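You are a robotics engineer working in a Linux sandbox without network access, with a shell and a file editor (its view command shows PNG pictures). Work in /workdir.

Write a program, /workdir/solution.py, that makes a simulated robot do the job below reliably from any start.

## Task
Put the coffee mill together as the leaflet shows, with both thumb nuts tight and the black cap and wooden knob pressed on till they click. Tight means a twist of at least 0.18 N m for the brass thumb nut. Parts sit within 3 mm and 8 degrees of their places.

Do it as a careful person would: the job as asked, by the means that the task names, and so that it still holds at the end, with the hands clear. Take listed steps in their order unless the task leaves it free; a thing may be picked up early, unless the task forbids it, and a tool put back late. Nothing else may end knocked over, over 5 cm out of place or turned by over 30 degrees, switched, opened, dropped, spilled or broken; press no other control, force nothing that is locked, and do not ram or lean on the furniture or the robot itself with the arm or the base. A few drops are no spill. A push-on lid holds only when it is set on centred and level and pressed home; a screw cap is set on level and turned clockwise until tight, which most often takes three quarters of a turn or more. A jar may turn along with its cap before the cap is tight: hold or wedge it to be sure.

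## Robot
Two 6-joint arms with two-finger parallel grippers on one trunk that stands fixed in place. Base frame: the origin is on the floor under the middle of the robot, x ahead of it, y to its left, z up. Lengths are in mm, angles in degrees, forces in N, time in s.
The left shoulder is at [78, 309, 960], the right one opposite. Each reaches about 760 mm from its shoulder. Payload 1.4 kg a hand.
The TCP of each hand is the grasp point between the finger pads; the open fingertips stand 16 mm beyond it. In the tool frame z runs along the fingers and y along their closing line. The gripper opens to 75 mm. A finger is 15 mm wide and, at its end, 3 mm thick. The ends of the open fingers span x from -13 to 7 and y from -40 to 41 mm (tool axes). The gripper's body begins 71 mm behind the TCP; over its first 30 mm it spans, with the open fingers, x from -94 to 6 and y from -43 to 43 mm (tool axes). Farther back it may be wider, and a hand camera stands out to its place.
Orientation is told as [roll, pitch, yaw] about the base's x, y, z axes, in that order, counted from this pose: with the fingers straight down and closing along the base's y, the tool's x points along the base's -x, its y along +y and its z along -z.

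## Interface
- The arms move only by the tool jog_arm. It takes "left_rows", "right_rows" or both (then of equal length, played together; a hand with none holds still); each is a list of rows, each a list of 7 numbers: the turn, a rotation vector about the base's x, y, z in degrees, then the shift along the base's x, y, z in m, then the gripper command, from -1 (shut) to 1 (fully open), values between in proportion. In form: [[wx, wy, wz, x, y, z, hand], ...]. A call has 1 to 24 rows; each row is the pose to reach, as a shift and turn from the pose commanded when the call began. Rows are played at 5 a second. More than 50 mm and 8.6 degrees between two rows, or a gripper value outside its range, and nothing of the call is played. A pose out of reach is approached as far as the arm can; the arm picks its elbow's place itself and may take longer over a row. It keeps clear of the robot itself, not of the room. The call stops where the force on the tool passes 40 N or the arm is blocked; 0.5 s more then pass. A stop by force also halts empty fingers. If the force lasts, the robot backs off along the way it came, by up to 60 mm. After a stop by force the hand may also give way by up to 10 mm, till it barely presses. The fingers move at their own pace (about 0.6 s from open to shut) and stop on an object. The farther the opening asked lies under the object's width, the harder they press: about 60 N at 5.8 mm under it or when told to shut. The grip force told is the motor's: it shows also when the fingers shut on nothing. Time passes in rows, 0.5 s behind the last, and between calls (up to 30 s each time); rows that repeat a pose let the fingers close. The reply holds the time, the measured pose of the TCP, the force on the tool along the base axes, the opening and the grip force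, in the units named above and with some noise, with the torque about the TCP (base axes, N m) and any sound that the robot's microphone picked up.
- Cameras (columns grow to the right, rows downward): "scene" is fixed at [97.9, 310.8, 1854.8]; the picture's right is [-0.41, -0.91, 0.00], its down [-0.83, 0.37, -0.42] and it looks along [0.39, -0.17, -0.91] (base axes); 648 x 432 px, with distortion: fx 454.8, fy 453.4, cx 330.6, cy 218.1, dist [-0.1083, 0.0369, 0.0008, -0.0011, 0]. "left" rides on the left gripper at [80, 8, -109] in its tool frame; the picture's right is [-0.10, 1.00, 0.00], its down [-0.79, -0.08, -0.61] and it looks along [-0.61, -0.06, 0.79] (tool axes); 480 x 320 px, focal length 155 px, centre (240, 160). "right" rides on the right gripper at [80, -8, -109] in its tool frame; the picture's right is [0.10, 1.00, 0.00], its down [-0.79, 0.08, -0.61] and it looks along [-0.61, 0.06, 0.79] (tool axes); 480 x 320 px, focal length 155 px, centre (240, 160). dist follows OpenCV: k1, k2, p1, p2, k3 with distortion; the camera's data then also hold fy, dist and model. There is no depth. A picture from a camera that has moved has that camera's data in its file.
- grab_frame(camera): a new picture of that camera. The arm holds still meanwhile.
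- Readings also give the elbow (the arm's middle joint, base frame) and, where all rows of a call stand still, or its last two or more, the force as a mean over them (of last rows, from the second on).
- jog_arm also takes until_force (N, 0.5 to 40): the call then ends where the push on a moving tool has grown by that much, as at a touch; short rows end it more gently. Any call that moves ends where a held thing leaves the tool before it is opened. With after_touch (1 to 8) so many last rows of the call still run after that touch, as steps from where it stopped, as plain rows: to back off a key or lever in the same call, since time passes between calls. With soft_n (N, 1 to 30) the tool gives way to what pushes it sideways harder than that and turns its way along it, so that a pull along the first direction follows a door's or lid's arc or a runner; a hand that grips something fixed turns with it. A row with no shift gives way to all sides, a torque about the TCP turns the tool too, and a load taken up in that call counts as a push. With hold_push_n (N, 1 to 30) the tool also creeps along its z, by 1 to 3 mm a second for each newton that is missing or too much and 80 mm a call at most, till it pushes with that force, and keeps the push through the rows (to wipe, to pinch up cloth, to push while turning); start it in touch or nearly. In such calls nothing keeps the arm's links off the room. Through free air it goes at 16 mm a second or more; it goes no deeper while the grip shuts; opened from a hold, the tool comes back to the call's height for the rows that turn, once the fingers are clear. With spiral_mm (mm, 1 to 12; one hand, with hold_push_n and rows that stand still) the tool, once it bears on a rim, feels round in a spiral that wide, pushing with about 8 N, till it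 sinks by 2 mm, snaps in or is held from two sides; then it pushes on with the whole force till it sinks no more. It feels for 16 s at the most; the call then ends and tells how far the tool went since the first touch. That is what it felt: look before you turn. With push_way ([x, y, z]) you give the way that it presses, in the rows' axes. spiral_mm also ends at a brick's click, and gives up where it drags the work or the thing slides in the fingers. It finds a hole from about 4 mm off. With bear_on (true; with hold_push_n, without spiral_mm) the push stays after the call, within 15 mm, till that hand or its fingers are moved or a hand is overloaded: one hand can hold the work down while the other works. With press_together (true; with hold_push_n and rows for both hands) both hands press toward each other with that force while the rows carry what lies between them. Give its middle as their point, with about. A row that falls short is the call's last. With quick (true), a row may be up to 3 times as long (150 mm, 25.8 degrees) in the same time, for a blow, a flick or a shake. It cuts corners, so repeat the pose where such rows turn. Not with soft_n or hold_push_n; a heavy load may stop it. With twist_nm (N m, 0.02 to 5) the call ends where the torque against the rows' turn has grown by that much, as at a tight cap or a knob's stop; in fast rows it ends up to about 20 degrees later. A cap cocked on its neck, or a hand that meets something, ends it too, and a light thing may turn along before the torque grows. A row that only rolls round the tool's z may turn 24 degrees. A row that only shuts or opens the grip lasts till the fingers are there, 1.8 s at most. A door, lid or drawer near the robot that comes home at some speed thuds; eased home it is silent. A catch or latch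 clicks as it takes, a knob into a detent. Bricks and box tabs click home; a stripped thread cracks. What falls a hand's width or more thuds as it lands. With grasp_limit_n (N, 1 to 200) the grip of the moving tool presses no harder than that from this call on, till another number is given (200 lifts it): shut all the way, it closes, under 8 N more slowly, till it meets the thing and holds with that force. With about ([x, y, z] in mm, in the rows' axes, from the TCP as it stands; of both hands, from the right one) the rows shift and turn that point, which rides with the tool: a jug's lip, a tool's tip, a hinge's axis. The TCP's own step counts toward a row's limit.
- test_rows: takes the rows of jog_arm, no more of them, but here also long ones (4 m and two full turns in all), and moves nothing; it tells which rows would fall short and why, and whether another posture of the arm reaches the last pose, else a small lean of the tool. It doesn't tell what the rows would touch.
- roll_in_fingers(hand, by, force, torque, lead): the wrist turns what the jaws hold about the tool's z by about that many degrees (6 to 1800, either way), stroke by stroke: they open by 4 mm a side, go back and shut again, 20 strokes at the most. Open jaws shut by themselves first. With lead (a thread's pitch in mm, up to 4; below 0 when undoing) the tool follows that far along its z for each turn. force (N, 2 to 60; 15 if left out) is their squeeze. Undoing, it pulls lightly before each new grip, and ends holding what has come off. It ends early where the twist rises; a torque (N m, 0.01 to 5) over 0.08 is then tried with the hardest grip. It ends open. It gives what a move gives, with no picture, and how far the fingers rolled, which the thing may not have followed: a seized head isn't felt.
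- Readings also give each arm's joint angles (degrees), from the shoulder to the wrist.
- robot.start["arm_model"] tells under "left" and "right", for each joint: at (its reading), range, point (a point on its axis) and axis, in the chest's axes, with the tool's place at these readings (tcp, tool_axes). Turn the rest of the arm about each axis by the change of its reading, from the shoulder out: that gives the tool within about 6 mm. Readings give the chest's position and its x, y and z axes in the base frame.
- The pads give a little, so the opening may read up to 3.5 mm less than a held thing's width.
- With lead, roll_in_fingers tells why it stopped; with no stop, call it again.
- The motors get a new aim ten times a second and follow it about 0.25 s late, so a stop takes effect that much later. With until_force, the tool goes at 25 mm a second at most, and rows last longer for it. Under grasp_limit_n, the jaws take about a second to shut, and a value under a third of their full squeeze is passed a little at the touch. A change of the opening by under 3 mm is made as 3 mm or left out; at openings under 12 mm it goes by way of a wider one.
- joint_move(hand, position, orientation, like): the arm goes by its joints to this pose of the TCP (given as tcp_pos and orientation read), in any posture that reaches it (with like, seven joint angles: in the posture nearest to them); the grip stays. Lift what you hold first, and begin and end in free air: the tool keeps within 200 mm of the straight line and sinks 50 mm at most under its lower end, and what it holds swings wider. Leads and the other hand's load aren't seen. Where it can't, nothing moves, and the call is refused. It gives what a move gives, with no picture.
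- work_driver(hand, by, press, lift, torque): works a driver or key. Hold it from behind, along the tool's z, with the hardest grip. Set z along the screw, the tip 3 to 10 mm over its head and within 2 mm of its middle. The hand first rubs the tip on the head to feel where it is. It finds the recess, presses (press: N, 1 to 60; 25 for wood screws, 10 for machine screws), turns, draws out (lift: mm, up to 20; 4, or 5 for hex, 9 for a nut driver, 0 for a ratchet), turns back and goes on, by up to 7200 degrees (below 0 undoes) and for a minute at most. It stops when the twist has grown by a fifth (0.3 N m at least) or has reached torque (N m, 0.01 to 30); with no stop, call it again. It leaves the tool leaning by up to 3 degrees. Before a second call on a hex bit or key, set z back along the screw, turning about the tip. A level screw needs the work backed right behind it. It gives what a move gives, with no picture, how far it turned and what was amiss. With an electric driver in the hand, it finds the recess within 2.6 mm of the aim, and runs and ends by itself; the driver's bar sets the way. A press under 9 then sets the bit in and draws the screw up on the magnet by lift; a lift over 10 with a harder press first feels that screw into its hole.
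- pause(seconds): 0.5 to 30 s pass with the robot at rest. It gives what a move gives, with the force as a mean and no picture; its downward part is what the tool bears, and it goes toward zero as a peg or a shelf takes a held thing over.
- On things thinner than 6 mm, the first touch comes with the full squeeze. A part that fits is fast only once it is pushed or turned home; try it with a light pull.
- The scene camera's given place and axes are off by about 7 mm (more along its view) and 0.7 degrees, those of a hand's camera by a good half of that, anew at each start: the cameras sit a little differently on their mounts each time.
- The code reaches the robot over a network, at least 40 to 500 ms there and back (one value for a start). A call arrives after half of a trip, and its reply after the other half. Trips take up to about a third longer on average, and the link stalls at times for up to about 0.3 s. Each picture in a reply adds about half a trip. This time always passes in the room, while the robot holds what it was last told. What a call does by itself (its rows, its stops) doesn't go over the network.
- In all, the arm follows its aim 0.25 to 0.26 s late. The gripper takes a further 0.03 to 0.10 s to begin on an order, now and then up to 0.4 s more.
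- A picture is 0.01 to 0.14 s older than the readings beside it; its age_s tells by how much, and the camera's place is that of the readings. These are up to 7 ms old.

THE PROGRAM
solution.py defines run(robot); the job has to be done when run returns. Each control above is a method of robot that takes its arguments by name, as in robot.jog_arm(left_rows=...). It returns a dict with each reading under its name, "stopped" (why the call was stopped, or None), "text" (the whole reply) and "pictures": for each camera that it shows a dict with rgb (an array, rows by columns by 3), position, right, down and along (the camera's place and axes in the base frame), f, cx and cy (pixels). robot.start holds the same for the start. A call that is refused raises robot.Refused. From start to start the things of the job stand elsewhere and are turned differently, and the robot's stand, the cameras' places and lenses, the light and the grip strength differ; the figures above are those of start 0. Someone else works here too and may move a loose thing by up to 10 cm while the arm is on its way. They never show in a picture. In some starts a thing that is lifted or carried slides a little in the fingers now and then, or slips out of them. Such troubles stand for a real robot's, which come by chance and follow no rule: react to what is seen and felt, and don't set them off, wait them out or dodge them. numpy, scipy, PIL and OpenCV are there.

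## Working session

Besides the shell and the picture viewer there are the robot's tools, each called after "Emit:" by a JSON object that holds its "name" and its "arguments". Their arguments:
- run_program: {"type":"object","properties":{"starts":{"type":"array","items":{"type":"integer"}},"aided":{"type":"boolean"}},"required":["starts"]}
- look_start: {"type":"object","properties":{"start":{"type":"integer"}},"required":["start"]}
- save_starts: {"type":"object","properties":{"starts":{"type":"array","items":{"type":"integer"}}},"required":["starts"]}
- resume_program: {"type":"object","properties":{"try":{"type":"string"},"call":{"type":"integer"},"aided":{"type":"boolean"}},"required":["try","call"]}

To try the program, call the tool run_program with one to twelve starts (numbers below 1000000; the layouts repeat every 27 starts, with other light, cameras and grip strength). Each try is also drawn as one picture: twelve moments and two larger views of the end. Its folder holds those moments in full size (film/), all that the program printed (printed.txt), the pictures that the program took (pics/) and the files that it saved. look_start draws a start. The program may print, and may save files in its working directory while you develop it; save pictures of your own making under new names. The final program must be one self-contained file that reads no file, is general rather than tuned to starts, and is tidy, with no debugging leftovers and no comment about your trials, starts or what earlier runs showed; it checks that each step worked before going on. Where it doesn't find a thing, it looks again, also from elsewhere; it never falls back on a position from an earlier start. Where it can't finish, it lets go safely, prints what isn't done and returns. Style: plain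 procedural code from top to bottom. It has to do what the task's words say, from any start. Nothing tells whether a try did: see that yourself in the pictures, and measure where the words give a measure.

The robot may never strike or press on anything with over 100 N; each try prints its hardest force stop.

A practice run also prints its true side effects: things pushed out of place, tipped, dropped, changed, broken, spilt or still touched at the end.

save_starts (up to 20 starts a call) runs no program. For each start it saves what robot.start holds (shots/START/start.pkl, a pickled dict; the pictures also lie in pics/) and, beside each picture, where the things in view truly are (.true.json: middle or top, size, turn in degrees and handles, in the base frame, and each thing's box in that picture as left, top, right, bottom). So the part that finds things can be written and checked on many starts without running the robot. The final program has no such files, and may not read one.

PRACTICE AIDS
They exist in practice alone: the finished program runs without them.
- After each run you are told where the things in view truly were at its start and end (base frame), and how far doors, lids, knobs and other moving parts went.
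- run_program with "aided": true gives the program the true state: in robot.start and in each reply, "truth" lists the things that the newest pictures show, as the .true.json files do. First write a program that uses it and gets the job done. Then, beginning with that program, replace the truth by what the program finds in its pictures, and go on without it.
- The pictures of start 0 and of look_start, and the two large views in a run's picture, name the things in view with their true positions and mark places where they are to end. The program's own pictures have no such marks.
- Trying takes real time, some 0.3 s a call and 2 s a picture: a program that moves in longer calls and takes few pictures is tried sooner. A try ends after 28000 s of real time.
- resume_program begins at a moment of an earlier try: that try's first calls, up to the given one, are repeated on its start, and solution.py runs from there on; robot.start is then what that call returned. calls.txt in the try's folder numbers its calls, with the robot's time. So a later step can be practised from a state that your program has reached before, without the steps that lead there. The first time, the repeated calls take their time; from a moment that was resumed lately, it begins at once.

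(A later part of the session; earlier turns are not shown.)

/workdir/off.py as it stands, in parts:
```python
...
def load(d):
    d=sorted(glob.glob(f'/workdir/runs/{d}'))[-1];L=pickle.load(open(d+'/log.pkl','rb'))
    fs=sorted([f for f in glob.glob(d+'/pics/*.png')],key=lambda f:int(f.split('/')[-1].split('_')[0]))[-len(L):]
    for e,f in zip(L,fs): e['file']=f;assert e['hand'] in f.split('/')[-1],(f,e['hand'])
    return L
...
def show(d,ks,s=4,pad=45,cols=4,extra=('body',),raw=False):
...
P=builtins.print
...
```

```bash
cd /workdir && cat src/i_steps.py src/j_main.py src/dev.py src/ex3.py src/ex4.py; cat s.sh g.sh o.sh mk.sh sub.py off.py
```

```text
# ---------------------------------------------------------------- the steps

def step(seat, mouths=(), release=0, guide=None):
    return Record(seat=seat, mouths=mouths, release=release, guide=guide)


# In the leaflet's order: the seat (x, y, z, yaw) on the body; the heights above it at which the part meets a mouth
# or a shoulder, each with the play there; the height at which the fingers let go; and the part that it goes onto.
STEPS = {
    "drawer": step((-4.5, 0, 10, 0)),
    "ring": step((0, 0, 60, 0), [(17.5, 0.35)], 11),
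    "spindle": step((0, 0, 60, 0), [(14.5, 0.4)]),
    "hopper": step((0, 0, 78, 90), [(114, 3), (25.5, 0.4)]),
    "left nut": step((0, STUD_Y, 83, 0), [(20, 0.35)], 6),
    "right nut": step((0, -STUD_Y, 83, 0), [(20, 0.35)], 6),
    "bush": step((0, 0, 103, 0), [(89, 0.8), (75, 0.6), (37, 0.5), (12, 0.4)], 10, "spindle"),
    "lid": step((0, 0, 118.5, 0), [(73.5, 1), (21, 0.7)], guide="spindle"),
    "dial": step((0, 0, 141.6, 0), [(50.5, 0.5), (37, 0.4)], guide="spindle"),
    "crank": step((0, 0, 159.7, -90), [(32.5, 0.5), (19, 0.4)], guide="spindle"),
    "cap": step((0, 0, 178.7, 0), [(13.5, 0.4)], guide="spindle"),
    "knob": step((0, -CRANK_ARM, 164.7, 0), [(24.5, 0.4)], guide="crank"),
}
NUT_PITCH, NUT_TWIST = 1.0, 0.27


def on_body(x, y, z, yaw=0):
    return world.things["body"].T @ pose(about(2, yaw), [x, y, z])


def clear_lane():
    """Move parts that lie in the drawer's way."""
    for part in list(world.things.values()):
        if part.state == "loose" and part.name != "drawer" and distance_to(
                world.drawer_lane, apply(part.T, part.shape.edges[:, :3])).min() < 8:
            move = plan(part, None)
            print(" clear", part.name, move.hand)  #D
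            pick(part, move)
            put_down(move.hand, move.goal)


def start_drawer(drawer):
    clear_lane()
    stations = np.array([on_body(x, 0, z) for x, z in ((-32, 11), (-65, 11), (-98, 11), (-98, 45))])
    hand, _ = fetch(drawer, stations)
    travel(hand, stations[3] @ inverse(world.arm[hand].load[1]))
    for goal in (on_body(-104, 0, 14), on_body(-92, 0, 12), on_body(-65, 0, 12), on_body(-32, 0, 9)):
        T = measure(hand, watched=False)
        print("  drawer", difference(T, on_body(0, 0, 0)))  #D
        carry_to(hand, T, goal, 4)
    T = measure(hand, watched=False)
    print("  drawer", difference(T, on_body(0, 0, 0)))  #D
    if np.linalg.norm(difference(T, goal)[3:]) > 12:
        carry_to(hand, T, on_body(-104, 0, 14), 4)
        raise Trouble("the drawer does not go in")
    drawer.entered = True
    let_go(hand)


def push_drawer(drawer, seat):
    """Push the drawer home by its knob."""
    hand, path = fingertip_path(apply(on_body(-65, 0, 31), [(0, 0, 0), (-48, 0, 0), (-54, 0, 40)]), ["drawer"])
    park(OTHER[hand])
    world.arm[hand].opening = 0
    travel(hand, path[2])
    for beyond in (0, 6, 14, 22, None):
        view = anchor(look(hand))
        drawer.T = seat @ shift([-18, 0, 0])
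        search([view], drawer, firmness(2, np.array([20, 1, 1])), (24, 0, 0), 1)
        LOG[view.i]["items"], LOG[view.i]["T"] = [copy.copy(drawer)], view.T  #D
        print(" push %.2f" % drawer.score, difference(drawer.T, seat), true("drawer"))  #D
        if drawer.score > 0.3 and np.abs(difference(drawer.T, seat)[3:]).max() < 2:
            return
        if beyond is None:
            raise Trouble("the drawer is not home")
        for goal in (path[1], shift(beyond * seat[:3, 0]) @ path[0], path[1], path[2]):
            glide(hand, view.expected @ inverse(view.T) @ goal, 4)


def enter(hand, T, mouth, tolerance):
    """Get the held part into, or onto, what it meets at the mouth."""
    for _ in range(5):
        T = aim(hand, T, mouth, tolerance)
        inside = raised(nearest(hand, mouth, T), -5) @ inverse(T) @ tool(hand)
        dip(hand, T[2, 3] - mouth[2, 3] + 3)
        sink(hand, inside)
        T = measure(hand)
        print("  enter", world.robot.n, difference(T, nearest(hand, mouth, T)), true(world.arm[hand].load[0].name))  #D
        if T[2, 3] < mouth[2, 3] - 2:
            return T
    raise Trouble(f"the {world.arm[hand].load[0].name} does not go on")


def find_flats(hand, T, mouth, tolerance):
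    """Turn the held part to and fro on top of the spindle's hexagon till it drops on."""
    arm = world.arm[hand]
    for push in (3, 3, 4, 5):
        T = aim(hand, T, mouth, tolerance)
        resting = nearest(hand, raised(mouth, -1), T)
        poses = resting @ pose(about(2, np.arange(-60, 61, 1.5))) @ inverse(T) @ tool(hand)
        room = np.minimum(joint_room(hand, poses), clearance(hand, poses, arm.width, ignore=["spindle"]))
        first = max(range(41), key=lambda k: min(room[k:k + 41].min(), 12) + room[k:k + 41].mean() / 100)
        order = np.r_[40:first:-1, first:first + 41]
        dip(hand, T[2, 3] - resting[2, 3])
        for piece in np.array_split(order, len(order) // 5):
            follow(hand, poses[piece], rest=0, push=push)
            if (drop := poses[0, 2, 3] - tool(hand)[2, 3]) > 3:
                break
        back = np.linspace(piece[-1], 40, abs(piece[-1] - 40) // 2 + 2).round().astype(int)
        follow(hand, raised(poses[back], -drop), push=1.5)
        T = measure(hand)
        print("  flats", world.robot.n, first, "%.0f" % room[first:first + 41].min(), piece[-1], difference(T, resting))  #D
        if T[2, 3] < mouth[2, 3] - 2:
            return T
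    raise Trouble(f"the {arm.load[0].name} does not go onto the hexagon")


def set_on(part, seat):
    """Fetch a part, or take it where it hangs, and bring it down to its seat with the other hand looking on."""
    mouths, release = STEPS[part.name].mouths, STEPS[part.name].release
    top = mouths[0][0] + 22
    hand, goal = fetch(part, raised(seat, np.linspace(release, top, 4)))
    arm, seat = world.arm[hand], raised(goal, -release)
    if not part.entered:
        travel(hand, raised(seat, top) @ inverse(arm.load[1]))
    watch(hand, raised(seat, (release + top) / 2)[:3, 3], top - release)
    T = measure(hand)
    for k, (height, tolerance) in enumerate(mouths):
        if T[2, 3] > seat[2, 3] + height - 2:
            T = lower(hand, T, raised(seat, height + 8))
            T = (find_flats if k and part.kind in ("dial", "crank") else enter)(hand, T, raised(seat, height), tolerance)
        part.entered = True
    T = lower(hand, T, raised(seat, release + 1))
    sink(hand, raised(nearest(hand, seat, T), release - 0.5) @ inverse(T) @ tool(hand), 4)
    T = measure(hand)
    print("  seated", world.robot.n, difference(T, nearest(hand, seat, T)), true(part.name))  #D
    if T[2, 3] > seat[2, 3] + release + 5:
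        raise Trouble(f"the {part.name} does not go down")
    if part.kind in ("cap", "knob"):
        before = tool(hand)
        part.snapped = bear_down(hand, arm.load[1][:3, 3])
        if part.kind == "knob" and part.snapped:
            glide(hand, raised(before, -3), 3)
    let_go(hand)


def inspect(part, seat):
    """Find how a part that was set on the mill sits, and tell whether it is home."""
    views = [view for view in (anchor(look(hand)) for hand in HANDS) if view.score > 0.3]
    reach = max(part.T[2, 3] - seat[2, 3], 0) / 2
    part.T = pose((part.T if part.kind == "crank" else seat)[:3, :3], raised(seat, reach)[:3, 3])
    if part.kind == "knob":
        follow_guide(views, world.things["crank"])
        seat = world.things["crank"].T @ shift([CRANK_ARM, 0, 5])
        part.T = raised(seat, reach)
    if not views or search(views, part, firmness(3, np.array([2, 2, 20])), (1, 1, reach + 3), 1) < 0.3:
        part.state = "lost"
        raise Trouble(f"the {part.name} is not seen at its place")
    for v in views: LOG[v.i]["items"], LOG[v.i]["T"] = [copy.copy(part)], v.T  #D
    print(" INSPECT", part.name, "%.2f %d %.1f" % (part.score, part.seen, lean(part.T)), difference(part.T, seat)[3:], true(part.name))  #D
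    return np.linalg.norm(difference(part.T, seat)[3:]) < 2.2 and lean(inverse(seat) @ part.T) < 6


def press(part, seat, opening):
    """Press a part toward its seat with the fingertips, so far apart."""
    top = part.shape.edges[:, 2].max() + part.T[2, 3] - seat[2, 3]
    standing = [item.name for item in world.things.values() if item.state in ("fitted", "placed")]
    hand, (low, high) = fingertip_path(apply(seat, np.outer([top + 6, top + 35], UP)), standing[1:],
                                       TOE, range(5, 31, 5), [0])
    park(OTHER[hand])
    world.arm[hand].opening = 60
    travel(hand, high)
    view = anchor(look(hand))
    low, high = view.expected @ inverse(view.T) @ [low, high]
    glide(hand, raised(low, 2), 5)
    settle(hand, low, TOE)
    set_fingers(hand, opening)
    dip(hand, 7)
    bear_down(hand, TOE)
    glide(hand, low, 3)
    set_fingers(hand, 60)
    glide(hand, high)


def best_stroke(nut):
    """The hand and its poses, in the nut's frame, for the longest easy turn of the nut clockwise."""
    azimuths, best = np.arange(130, -131, -5), (0,)
    for hand, tilt in product(HANDS, TILTS[1:-1]):
        poses = pose(pointing(azimuths, tilt), [0, 0, 16]) @ shift(-PAD)
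        merit = ease(hand, raised(shift(nut.T[:3, 3]), np.array([-4, 30])) @ poses[:, None], 45, [nut.name])
        for first, count in product(range(len(poses) - 19), range(5, 20)):
            worth = count * min(merit[first:first + count].min(), 0.7) + merit[first:first + count].mean()
            best = max(best, (worth, hand, poses[first:first + count]), key=lambda option: option[0])
    return best[1:]


def tighten(nut, seat):
    """Run the nut down by strokes, in short steps near its seat, till the twist has grown enough."""
    hand, stroke = best_stroke(nut)
    park(OTHER[hand])
    world.arm[hand].opening, twists = 45, [0.1]
    travel(hand, shift(nut.T[:3, 3] + 30 * UP) @ stroke[0])
    glide(hand, shift(nut.T[:3, 3]) @ stroke[0])
    for count in range(700 // len(stroke)):
        if count % 3 == 0:
            view = anchor(look(hand))
            if search([view], nut, firmness(0.1, np.array([0.2, 0.2, 5])), (0, 0, 3), 0.5) < 0.3:
                raise Trouble("the nut is not on its stud")
            height = nut.T[2, 3] - seat[2, 3]
            axis = shift(apply(view.expected @ inverse(view.T), seat[:3, 3] + height * UP))
            print("  stroke", count, len(stroke), world.robot.n, "%.2f %.2f" % (nut.score, height), np.array(twists[-3:]))  #D
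        settle(hand, axis @ stroke[0], gauge=np.eye(6) / 2.5)
        set_fingers(hand, 0, 28)
        path = axis @ pose(about(2, -np.arange(4, 5 * len(stroke) - 4, 4))) @ inverse(axis) @ tool(hand)
        height -= NUT_PITCH * 4 * len(path) / 360
        for piece in np.array_split(path, 1 if height > 0.5 else len(path)):
            follow(hand, piece, rest=0, push=2)
            twists.append(world.reply[hand + "_wrist_torque"][2])
            if min(twists[-1], twists[-2] + 0.15) - np.median(twists) > NUT_TWIST:
                print("  tight", count, world.robot.n, height, np.array(twists[-6:]), np.median(twists))  #D
                return let_go(hand)
        set_fingers(hand, 45)
        follow(hand, axis @ stroke[::-1], rest=1)
    raise Trouble("the nut does not get tight")


# ---------------------------------------------------------------- the job

def free_hands():
    """Put down whatever is still held, and open the fingers."""
    for hand, arm in world.arm.items():
        part = arm.load and arm.load[0]
        if part and arm.width > 1 and not part.entered:
            glide(hand, raised(tool(hand), 15))
            park(OTHER[hand])
            put_aside(hand)
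        elif part or arm.opening == 0:
            let_go(hand)
            if part and not part.entered:
                part.state = "lost"


def install(name):
    """Take a part from wherever it is to its seat and make sure that it is home."""
    for lost in [item for item in world.things.values() if item.state == "lost"]:
        look_for_parts([], world.things.pop(lost.name))
        print(" FOUND", lost.name, world.things[lost.name].T[:3, 3], lost.T[:3, 3])  #D
    part, seat = world.things[name], on_body(*STEPS[name].seat)
    if name == "drawer":
        if part.state == "loose":
            start_drawer(part)
        push_drawer(part, seat)
    elif part.kind == "nut":
        if part.state == "loose":
            set_on(part, seat)
        inspect(part, raised(seat, STEPS[name].release))
        if TIGHTEN: tighten(part, seat)
    else:
        if part.state == "placed":
            inspect(part, seat)
        if part.state == "placed" and name in ("ring", "bush"):
            press(part, seat, 44 if name == "ring" else 17)
        else:
            set_on(part, seat)
        if not inspect(part, seat) or name in ("cap", "knob") and not part.snapped:
            raise Trouble(f"the {name} is not home yet")
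    part.state, part.home = "fitted", seat
    mark(name[:6].strip().replace(" ", ""))  #D


def assemble():
    for name in STEPS:
        for tries_left in range(7, -1, -1):
            try:
                if world.things[name].state != "fitted":
                    install(name)
                break
            except Trouble as trouble:
                print(f"{name}: {trouble}")
                print(" TROUBLE at", world.robot.n, traceback.extract_tb(trouble.__traceback__)[-2].name, true(name))  #D
                if not tries_left or name not in world.things:
                    raise
                free_hands()


import pickle, time, traceback, copy
np.set_printoptions(precision=2,suppress=True,linewidth=200)
LOG=[];PULSES=[]
class Spy:
    def __init__(s,r): s.r=r;s.start=r.start;s.Refused=r.Refused;s.n=0;s.truth=r.start.get('truth');s.pic=None;s.keys={'t','text','stopped','pictures','truth','taken'}
    def __getattr__(s,k):
        def f(**kw):
            s.n+=1;o=getattr(s.r,k)(**kw)
            if k=='grab_frame': s.truth=o.get('truth');s.pic=o['pictures'][kw['camera']]
            for key in o:
                if key not in s.keys and 'joints allow' not in key and not key.startswith(('left_','right_','chest')): print('   KEY',s.n,key,o[key])
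            return o
        return f
def snapshot():
    w={k:v for k,v in vars(world).items() if k not in('robot','reply','views')}
    memo={id(s):n for n,s in SHAPES.items()}
    for b in w['room'].values(): memo[id(b)]=b
    return copy.deepcopy(w,memo)
def restore(w):
    vars(world).update(copy.deepcopy(w))
    for a in world.arm.values():
        if not hasattr(a,'drag'): a.drag,a.drag_doubt,a.pulse=DRAG_MEAN,np.diag(DRAG_SPREAD**2),np.zeros((2,6))
    if 'body' in world.things: world.things['body'].state='fitted'
    if isinstance(world.room,list): world.room=dict(zip(('chest','wall'),world.room))
    for t in list(world.things.values())+([world.table] if hasattr(world,'table') else []): t.shape=SHAPES[t.kind]
_look=look
def look(hand):
    w=snapshot();v=_look(hand)
    LOG.append(dict(hand=hand,pic={k:v for k,v in world.robot.pic.items() if k!='rgb'},w=w,truth=world.robot.truth,n=world.robot.n,by=[f.name for f in traceback.extract_stack()[-4:-1]]));v.i=len(LOG)-1
    return v
def savelog(): pickle.dump(FORCES,open('forces.pkl','wb'));pickle.dump(PULSES,open('pulses.pkl','wb'));pickle.dump(LOG,open('log.pkl','wb'))
def resume(robot,w):
    restore(w);world.robot=Spy(robot);world.heard=''
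    world.drawer_lane=block(world.things['body'].T,-165,-50,-42,42,0,60)
    take_readings(robot.start if 'left_tcp_pos' in robot.start else world.robot.pause(seconds=0.5))
def mark(tag):
    w=snapshot();w['call']=world.robot.n+getattr(world,'call',0);pickle.dump(w,open(f'w_{tag}.pkl','wb'));print('MARK',tag,w['call'])
def begin(robot,f):
    w=pickle.load(open('/workdir/'+f,'rb'));resume(robot,w);world.call=w.get('call',60)
    if 'call' not in w:
        for h in HANDS: hold_still(h)
def said(h): r=world.reply;print('  ',r[h+'_wrist_force'],r[h+'_wrist_torque'],r['stopped'],[l for l in r['text'].split('\n') if not l.startswith(('left_','right_','chest','t:'))])
FORCES=[]
_play=play
def play(hand,commands,**o):
    try: _play(hand,commands,**o)
    finally:
        r=world.reply;a=world.arm[hand]
        FORCES.append((hand,world.robot.n,a.command,a.q,r[hand+'_wrist_force'],r[hand+'_wrist_torque'],r.get(hand+'_mean force')))
def true(name):
    return [(t['centre'],t['yaw'],t['tilt'],t['foot_top_z'][0]-740) for t in world.robot.truth or [] if {'ring':'ring burr','spindle':'burr spindle','hopper':'bean hopper','crank':'mill crank'}.get(name,name.split()[-1]) in t['name']]

cv2.setNumThreads(1)
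import builtins
_out=open('out.txt','w') if __name__!='off' and __name__!='__main__' else None
def print(*a):
    builtins.print(*a,file=_out,flush=True)
TIGHTEN=False
def run(robot):
    start_up(Spy(robot));t0=time.time()
    try:
        survey();mark('survey')
        print(' '.join('%s %.2f'%(n[:7],t.evidence) for n,t in world.things.items() if t.state=='loose'))
        assemble()
        for h in HANDS: park(h)
    except Exception: print(traceback.format_exc()[-700:])
    finally:
        savelog();print('END',round(time.time()-t0),round(time.process_time()))
def bo(name,*a):
    for k in range(2):
        try: return bring_over(world.things[name],*a)
        except Trouble as t:
            if 'no longer' not in str(t): raise
            print(t);find_again(name)
def bear(h,seat,name):
    arm=world.arm[h];q=arm.q;pt=arm.load[1][:3,3]
    for f in range(5,36,5):
        play(h,[command_for(h,q)+strain(h,q,-x*UP,point=pt) for x in np.minimum(f+np.arange(-4,4),f)]);print(f,world.reply[h+'_wrist_force'],[k for k in world.reply if k not in world.robot.start])
        look(h);print(true(name),true('crank'))
        if 'heard' in world.reply: break
    play(h,np.linspace(arm.command,command_for(h,q),6))
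def run(robot):
    begin(robot,'runs/036_start0/w_cap0.pkl')
    try:
        h='left';part=world.things['cap'];seat=on_body(0,0,177)
        bear(h,seat,'cap');let_go(h);inspect(part,seat);mark('cap')
        seat=world.things['crank'].T@shift([95,0,5]);seat=shift(seat[:3,3])
        h,seat=bo('knob',seat,[5,25,45]);part=world.things['knob']
        lower(h,raised(seat,33));T=aim(h,raised(seat,25),.4,90);G=turned_like(seat,T)@inverse(T)@tool(h);dip(h,T[2,3]-seat[2,3]-22);sink(h,G)
        print(difference(measure(h,[OTHER[h]]),seat),true('knob'));mark('knob0');bear(h,seat,'knob');let_go(h);inspect(part,seat);mark('knob')
    finally:
        savelog()
#!/bin/bash
for d in /workdir/runs/$1*; do echo "== $(basename $d): $(grep MARK $d/out.txt | tail -1) $(grep ^END $d/out.txt)"; grep "^[a-z ]*: \|Error\|KEY.*heard" $d/out.txt | sed 's/  */ /g' | cut -c1-${2:-120} | uniq -c | sed 's/  */ /'; done
#!/bin/bash
grep -v "${3:-recheck\|settled}" /workdir/runs/$1/out.txt | sed 's/  */ /g;s/ arm \[.*//;s/\[ /[/g;s/\.0,/,/g' | cut -c1-${W:-140} | sed -n "$2"; echo
#!/bin/bash
d=$(ls -d /workdir/runs/${1:-*} | tail -1); echo $d; grep -v "${2:-in hand\|recheck}" $d/out.txt | sed 's/  */ /g' | cut -c1-170
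#!/bin/bash
cd /workdir; cat src/[a-k]_*.py src/dev.py src/$1.py > solution.py; python -m pyflakes solution.py 2>/dev/null | grep -v "unused\|redefinition" | head
def sub(f,a,b,n=1):
    f='/workdir/src/'+f+'.py' if '.' not in f else f
    s=open(f).read();assert a in s,(f,a);open(f,'w').write(s.replace(a,b,n))
def cut(f,a,b,new):
    f='/workdir/src/'+f+'.py';s=open(f).read();i=s.index(a);j=s.index(b,i) if b else len(s);open(f,'w').write(s[:i]+new+s[j:])
# offline helpers: exec the library, replay logged pictures
import glob,pickle,sys,time
for f in sorted(glob.glob('/workdir/src/[a-k]_*.py')): exec(compile(open(f).read(),f,'exec'))
exec(compile(open('/workdir/src/dev.py').read(),'/workdir/src/dev.py','exec'))
from mont import mont,zoom
class Fake:
    def grab_frame(s,camera): return {'pictures':{camera:s.pic}}
world.robot=Fake()
def load(d):
    d=sorted(glob.glob(f'/workdir/runs/{d}'))[-1];L=pickle.load(open(d+'/log.pkl','rb'))
    fs=sorted([f for f in glob.glob(d+'/pics/*.png')],key=lambda f:int(f.split('/')[-1].split('_')[0]))[-len(L):]
    for e,f in zip(L,fs): e['file']=f;assert e['hand'] in f.split('/')[-1],(f,e['hand'])
    return L
def replay(e,keep=False):
    if keep:
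        for h in HANDS:
            for k in('q','slack','width','opening'): setattr(world.arm[h],k,getattr(e['w']['arm'][h],k))
    else: restore(e['w'])
    if 'rgb' not in e['pic']: e['pic']['rgb']=cv2.imread(e['file'])[:,:,::-1].copy()
    world.robot.pic=e['pic'];v=_look(e['hand']);v.rgb=e['pic']['rgb'];return v
def draw(v,items,s=3,box=None,col=(0,255,0),among=None,around=None,pad=25):
    m=cv2.resize((255*(v.rgb[:,:,::-1]/255.)**0.7).astype(np.uint8),None,fx=s,fy=s,interpolation=cv2.INTER_CUBIC)
    for k,it in enumerate(items):
        for p in visible_edges(v,it,among).pixels:
            cv2.circle(m,tuple(int(x) for x in((p+0.5)*s-0.5).round()),0 if s<4 else 1,[col,(255,0,255),(255,255,0),(0,0,255)][k%4],-1)
    if around is not None:
        c=project(v,np.asarray(around,float));c=np.clip(c,pad,np.array(v.rgb.shape[1::-1])-pad).astype(int);box=(c[0]-pad,c[1]-pad,c[0]+pad,c[1]+pad)
    if box: m=m[box[1]*s:box[3]*s,box[0]*s:box[2]*s]
    return np.ascontiguousarray(m)

from dims import NAMES
def truth_pose(t):
    n=NAMES[t['name']];R=about(2,float(t['yaw']));c=np.array([*t['centre'][:2],t['foot_top_z'][0]])
    if n=='crank': c=c-R@[45,0,0]
    if n=='drawer': R=R@about(2,90.);c=c+R@[12.8,0,0]
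    if n=='knob' and t['tilt']>45: R=R@about(1,-90.);c=c+[0,0,14]-R@[0,0,20]
    return pose(R,c)
def survey_of(d):
    L=load(d);w,V0,tr=pickle.load(open(f'v/s_{d}.pkl','rb'));restore(w);V=[replay(e,True) for e in L[:len(V0)]]
    for v,v0 in zip(V,V0): v.body=v0.body
    return V,[thing(NAMES[t['name']]+str(k),NAMES[t['name']],truth_pose(t)) for k,t in enumerate(tr) if t['name'] in NAMES]
def show(d,ks,s=4,pad=45,cols=4,extra=('body',),raw=False):
    L=load(d) if isinstance(d,str) else d;ims=[]
    for k in ks:
        e=L[k];v=replay(e);v.T=e.get('T',v.T)
        it=e.get('items') or [t for t in world.things.values() if t.state=='held']
        c=apply(it[0].T,it[0].shape.middle*[1,1,.3]) if it else tool(e['hand'])[:3,3]
        for t in it: world.things[t.name]=t
        m=draw(v,[] if raw else it+[t for t in world.things.values() if t.name in extra or t.state=='fitted'],s,around=c,pad=pad)[::-1,::-1].copy()
        cv2.putText(m,f"{k} n{e['n']} {e['by'][-1]}",(3,14),0,.5,(0,255,255));ims.append(m)
    mont(ims,cols,'/workdir/v/a.png',rot=False)

P=builtins.print
def why(hand,end):
    arm,start=world.arm[hand],tool(hand);opening=max(arm.opening,arm.width);ends=np.array([start,end])
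    at=clearance(hand,ends,opening,arm.load);P('ends',at,joint_room(hand,ends),joints(hand,ends))
    for inward,height in product((0,50,110),(0,900,980,1060)):
        vias=[]
        for T in ends:
            out=(T[:3,3]-SHOULDER[hand])*[1,1,0];back=np.clip(np.linalg.norm(out)-280,0,inward)
            vias.append(shift(max(height-T[2,3],0)*UP-back*unit(out))@T)
        path=np.concatenate([straight(start,vias[0]),swing(hand,*vias),straight(vias[1],end)])
        fe=np.linalg.norm(path[:,None,:3,3]-ends[:,:3,3],axis=2);need=np.minimum((at-2+0.12*fe).min(1),22)
        c=clearance(hand,path,opening,arm.load);k=np.argmin(c-need);ce,r=balls(hand,path[k],opening,arm.load)
        g={n:(distance_to(t,ce)-r) for n,t in {**world.things,**world.room}.items() if getattr(t,'state','')!='held'};g['table']=ce[:,2]-TABLE-r
        n=min(g,key=lambda n:g[n].min());jr=joint_room(hand,path)
        P(inward,height,'room %.0f at %d'%(jr.min(),jr.argmin()),'k',k,len(path),'c %.0f need %.0f'%(c[k],need[k]),n,'%.0f'%g[n].min(),g[n].argmin(),len(r))
```

```bash
cd /workdir && ./s.sh 039 110; ls runs/039_start12 | head -30; ls; df -h . | tail -1
```

```text
== 039_start0: MARK survey 56 END 351 41
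 1 drawer: the drawer does not go in
 1 drawer: the drawer is no longer where it was
 1 drawer: not found: drawer
== 039_start10: MARK spindl 316 END 665 71
 1 drawer: the right arm was stopped: stopped in row 5 (right hand): the held thing left the tool; the commanded 
 1 drawer: the right arm was stopped: stopped in row 4 (right hand): the held thing left the tool; the commanded 
 1 spindle: the fingers missed the spindle
 1 hopper: the right arm has no clear way
 4 hopper: the hopper is no longer where it was
 1 hopper: the left arm was stopped: row 1 (row 1: the arm would meet the robot's body; short by 3.0 mm and 0.0 d
 1  try: _play(hand,commands,**o)
== 039_start11: MARK survey 60 END 591 36
 8 drawer: the drawer does not go in
== 039_start12: MARK knob 976 END 1884 65
 1 left nut: the left nut is not seen in the fingers
 1 bush: the bush is not home yet
 1  KEY 893 heard snap
 1  KEY 966 heard snap
== 039_start14: MARK spindl 270 END 464 36
 1 drawer: the drawer does not go in
 1 hopper: the left arm has no clear way
== 039_start15: MARK crank 977 END 2469 73
 1 bush: the bush is not home yet
 5 crank: the crank is not home yet
 1  KEY 1153 heard thud, thud
 1 cap: the cap is not home yet
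 1 cap: the fingers missed the cap
 1 cap: the cap is not seen at its place
 1 cap: the left arm was stopped: row 13 (row 13: the arm would meet the robot's body; short by 15.0 mm and 2.0 d
 1  try: _play(hand,commands,**o)
== 039_start16: MARK survey 60 END 464 44
 2 drawer: the drawer does not go in
 1 drawer: the left arm was stopped: stopped in row 11 (left hand): the force on the tool passed its limit at 40 
 1 drawer: the drawer is no longer where it was
 1 drawer: the right arm was stopped: row 12 (row 12: the arm would meet the robot's body; short by 3.0 mm and 1.
 1  try: _play(hand,commands,**o)
== 039_start17: MARK bush 804 END 1434 62
 1 drawer: the drawer does not go in
 1 left nut: the left nut is no longer where it was
 1 bush: the bush does not go on
 1 lid: the left arm was stopped: row 7 (row 7: joint 4 at its end (1 is at the shoulder); short by 6.0 mm and 1.
 1 lid: the lid is no longer where it was
 1 lid: the left arm was stopped: row 12 (row 12: the arm would meet the robot's body; short by 4.0 mm and 1.0 de
 1  try: _play(hand,commands,**o)
== 039_start4: MARK spindl 259 END 461 40
 8 hopper: the left arm has no clear way
== 039_start6: MARK cap 851 END 3651 76
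 2 bush: the bush is not home yet
 1  KEY 843 heard snap
 1  KEY 907 heard snap
 8 knob: the knob is not home yet
== 039_start7: MARK cap 1318 END 3041 82
 1 drawer: the drawer does not go in
 1 bush: the bush does not go on
 1 bush: the bush is not home yet
 1  KEY 1310 heard snap
 1 knob: the knob is no longer where it was
 1  KEY 1489 heard snap
 1 knob: the knob is not home yet
 1 knob: the fingers missed the knob
 1  try: _play(hand,commands,**o)
== 039_start8: MARK survey 56 END 521 35
 1 drawer: the drawer has slid too far in the fingers
 7 drawer: the drawer is not home
calls.txt
film
film.png
forces.pkl
log.pkl
out.txt
pics
printed.txt
pulses.pkl
solution.py
w_bush.pkl
w_cap.pkl
w_crank.pkl
w_dial.pkl
w_drawer.pkl
w_hopper.pkl
w_knob.pkl
w_leftn.pkl
w_lid.pkl
w_right.pkl
w_ring.pkl
w_spindl.pkl
w_survey.pkl
ba.py
dims.py
g.sh
lay.py
mk.sh
mont.py
o.sh
off.py
pics
runs
s.sh
shots
solution.py
src
start0
sub.py
t1.py
t2.py
t3.py
t4.py
t5.py
t6.py
t7.py
t8.py
v
/dev/vda        252G  3.7G   78G   5% /
```

View /workdir/runs/039_start12/film.png

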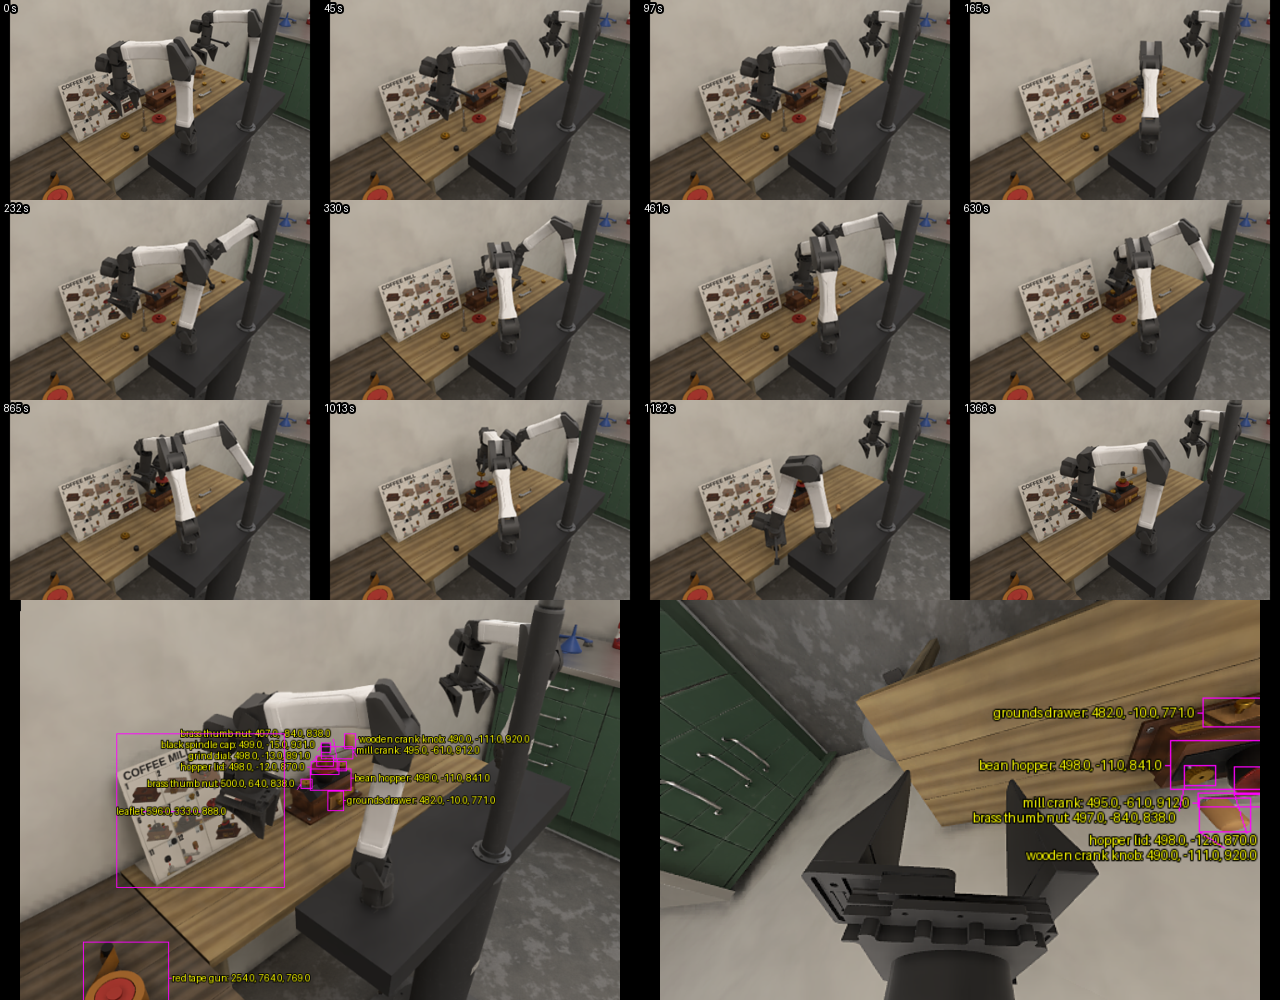

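```bash
cd /workdir && cat runs/039_start12/printed.txt | cut -c1-600 | head -40; ./g.sh 039_start8 '1,40p'
```

```text
MARK survey 56
lid 1.14 hopper 0.93 drawer 0.65 crank 0.89 dial 1.07 ring 0.96 knob 0.92 spindle 1.02 cap 0.99 left nu 1.08 right n 1.14 bush 0.91
 plan drawer right True 0.47 0.99 0.47712406270207974 [8.44 41.06 119.22 -35.26 -1.8 -1.27] [41.82 53.32 86.03 -2.75 -37.88 -33. ]
 width 55.2 53.7
 in hand 0.34 0.44 109 [-0.18 15.3 -0.28 9.09 -0.11 5.3 ]
 in hand 0.60 0.60 180 [-0.21 -0.46 0.05 -0.34 -0.04 -0.09]
 drawer [0.19 -0.48 0.72 -95.51 14.36 42.22]
 in hand 0.43 0.54 150 [2.58 -20.1 1.25 -17.83 -0.13 1.02]
 drawer [-0.05 -23.03 -4.5 -86.35 14.28 54.57]
 in hand 0.26 0.59 172 [-3.42 20.47 -2.01 16.21 -0.04 6.39]
 drawer [2.66 15.34 2.11 -89.21 18.13 32.04]
drawer: the drawer has slid too far in the fingers
 TROUBLE at 81 start_drawer [([519, 32, 816.0], 85, 13, 44.0)]
 in hand 0.56 0.56 172 [0.41 -0.03 0.45 -0.24 0.2 0.32]
 down [-0.68 -0.84 0.19 1.89 -1.22 1.8 ]
 plan drawer right True 0.47 0.96 0.47712406270207974 [-34.33 28.39 145.44 -42.36 29.98 23.82] [41.82 53.32 86.03 -2.75 -37.88 -33. ]
 width 55.3 54.1
 in hand 0.42 0.42 117 [-0.03 0.54 -0.19 -0.55 -0.13 0.75]
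 in hand 0.41 0.41 115 [-0.29 0.19 -0.46 -0.49 -0.32 0.33]
 drawer [-1.62 1.73 0.88 -104.25 5.61 39.9 ]
 in hand 0.38 0.38 115 [0.28 0.3 -0.11 0.23 0.11 -0.13]
 drawer [0.33 -0.11 -0.38 -99.97 12.8 18.7 ]
 in hand 0.39 0.39 115 [0.11 -0.21 0.08 -0.06 0. -0.18]
 drawer [-0.07 -0.54 -0.41 -91.26 10.59 14.94]
 in hand 0.38 0.38 115 [0.05 -0.16 0.13 -0.03 -0.11 -0.11]
 drawer [0.21 -0.35 -0.22 -64.57 7.87 12.46]
 in hand 0.43 0.43 115 [0.14 0. 0. 0.06 -0.06 -0.08]
 drawer [-0.05 -0.62 -0.34 -30.91 2.91 11.8 ]
 tip 0.9421537574697826 [37.79 56.84 68.8 23.6 -9.32 14.78]
 push 0.42 [0.1 0.45 0.09 -33.43 2.38 -0.14] [([574, 19, 771.0], 85, 0, 10.0)]
 push 0.38 [0.4 0.17 -1.22 -18.47 2.11 -0.11] [([589, 18, 771.0], 83, 0, 10.0)]
 push 0.39 [0.42 -0.01 -1.07 -18.28 2.15 -0.09] [([589, 18, 771.0], 83, 0, 10.0)]
 push 0.37 [-0.54 -3.05 -0.9 -16.63 2.73 -0.09] [([589, 18, 771.0], 83, 0, 10.0)]
 push 0.36 [0.7 -0.02 -0.29 -18.37 2.36 0.19] [([589, 18, 771.0], 83, 0, 10.0)]
drawer: the drawer is not home
 TROUBLE at 145 install [([589, 18, 771.0], 83, 0, 10.0)]
 tip 0.9421537574697826 [37.79 56.84 68.8 23.6 -9.32 14.78]
 push 0.38 [0.67 0.16 -0.39 -18.45 2.42 -0.01] [([589, 18, 771.0], 83, 0, 10.0)]
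 push 0.38 [-0.07 -3. -1.36 -16.57 2.62 -0.06] [([589, 18, 771.0], 83, 0, 10.0)]
 push 0.38 [0.65 0.26 -1.47 -18.56 2.12 -0.21] [([589, 18, 771.0], 83, 0, 10.0)]
```

```bash
cd /workdir && grep -h -A1 "MARK survey" runs/039*/out.txt | grep lid | cut -c1-200; cat > t1.py <<'E'
from off import *
L=load('039_start8')
for k,e in enumerate(L[:34]): P(k,e['hand'],e['by'][-1],e['n'],end=' | ')
ks=[k for k,e in enumerate(L) if e['by'][-1]=='pick'][:6]
show(L,ks,s=3,pad=70,cols=3)
E
python t1.py
```

```text
lid 1.14 hopper 0.96 drawer 0.61 crank 1.02 dial 0.96 ring 0.91 knob 0.80 spindle 0.72 cap 0.87 left nu 1.11 right n 1.09 bush 0.87
lid 1.02 hopper 0.93 drawer 0.71 crank 0.89 dial 1.06 ring 0.89 knob 0.89 spindle 1.00 cap 0.93 left nu 1.05 right n 0.90 bush 0.90
lid 1.05 hopper 0.84 drawer 0.70 crank 0.82 dial 1.02 ring 0.74 knob 0.93 spindle 0.88 cap 0.91 left nu 1.10 right n 0.99 bush 0.89
lid 1.19 hopper 0.94 drawer 0.72 crank 1.03 dial 1.09 ring 1.05 knob 0.88 spindle 1.00 cap 1.02 left nu 1.17 right n 1.09 bush 1.11
lid 1.19 hopper 1.03 drawer 0.73 crank 1.01 dial 1.01 ring 0.85 knob 0.74 spindle 0.91 cap 0.93 left nu 1.00 right n 1.13 bush 0.99
lid 1.15 hopper 0.94 drawer 0.81 crank 1.08 dial 1.10 ring 0.95 knob 0.88 spindle 0.93 cap 1.07 left nu 1.16 right n 1.16 bush 0.96
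lid 1.08 hopper 0.85 drawer 0.68 crank 0.91 dial 1.03 ring 0.74 knob 0.86 spindle 0.75 cap 0.81 left nu 1.16 right n 1.19 bush 0.82
lid 1.09 hopper 0.88 drawer 0.68 crank 0.93 dial 1.06 ring 0.95 knob 0.76 spindle 0.92 cap 0.94 left nu 1.19 right n 1.06 bush 0.95
lid 1.14 hopper 0.93 drawer 0.69 crank 0.95 dial 0.99 ring 0.81 knob 0.99 spindle 0.73 cap 0.97 left nu 1.12 right n 1.15 bush 0.78
lid 1.17 hopper 0.74 drawer 0.70 crank 1.04 dial 1.09 ring 0.94 knob 0.89 spindle 0.77 cap 0.98 left nu 1.20 right n 1.12 bush 0.89
lid 1.06 hopper 0.92 drawer 0.68 crank 0.95 dial 1.04 ring 1.01 knob 0.93 spindle 0.96 cap 0.88 left nu 1.11 right n 1.01 bush 0.97
lid 1.14 hopper 0.93 drawer 0.65 crank 0.89 dial 1.07 ring 0.96 knob 0.92 spindle 1.02 cap 0.99 left nu 1.08 right n 1.14 bush 0.91
0 left first_views 6 | 1 left first_views 8 | 2 left first_views 10 | 3 right first_views 13 | 4 right first_views 15 | 5 right first_views 17 | 6 left more_views 19 | 7 left more_views 21 | 8 left more_views 23 | 9 left more_views 25 | 10 left more_views 27 | 11 left more_views 29 | 12 left more_views 31 | 13 left more_views 33 | 14 left more_views 35 | 15 right more_views 37 | 16 right more_views 39 | 17 right more_views 41 | 18 right more_views 43 | 19 right more_views 45 | 20 right more_views 48 | 21 right more_views 51 | 22 right more_views 53 | 23 right more_views 55 | 24 right pick 58 | 25 right pick 60 | 26 right pick 62 | 27 right pick 75 | 28 right measure 77 | 29 right measure 79 | 30 right measure 81 | 31 right put_down 85 | 32 right pick 92 | 33 right pick 94 | 
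```

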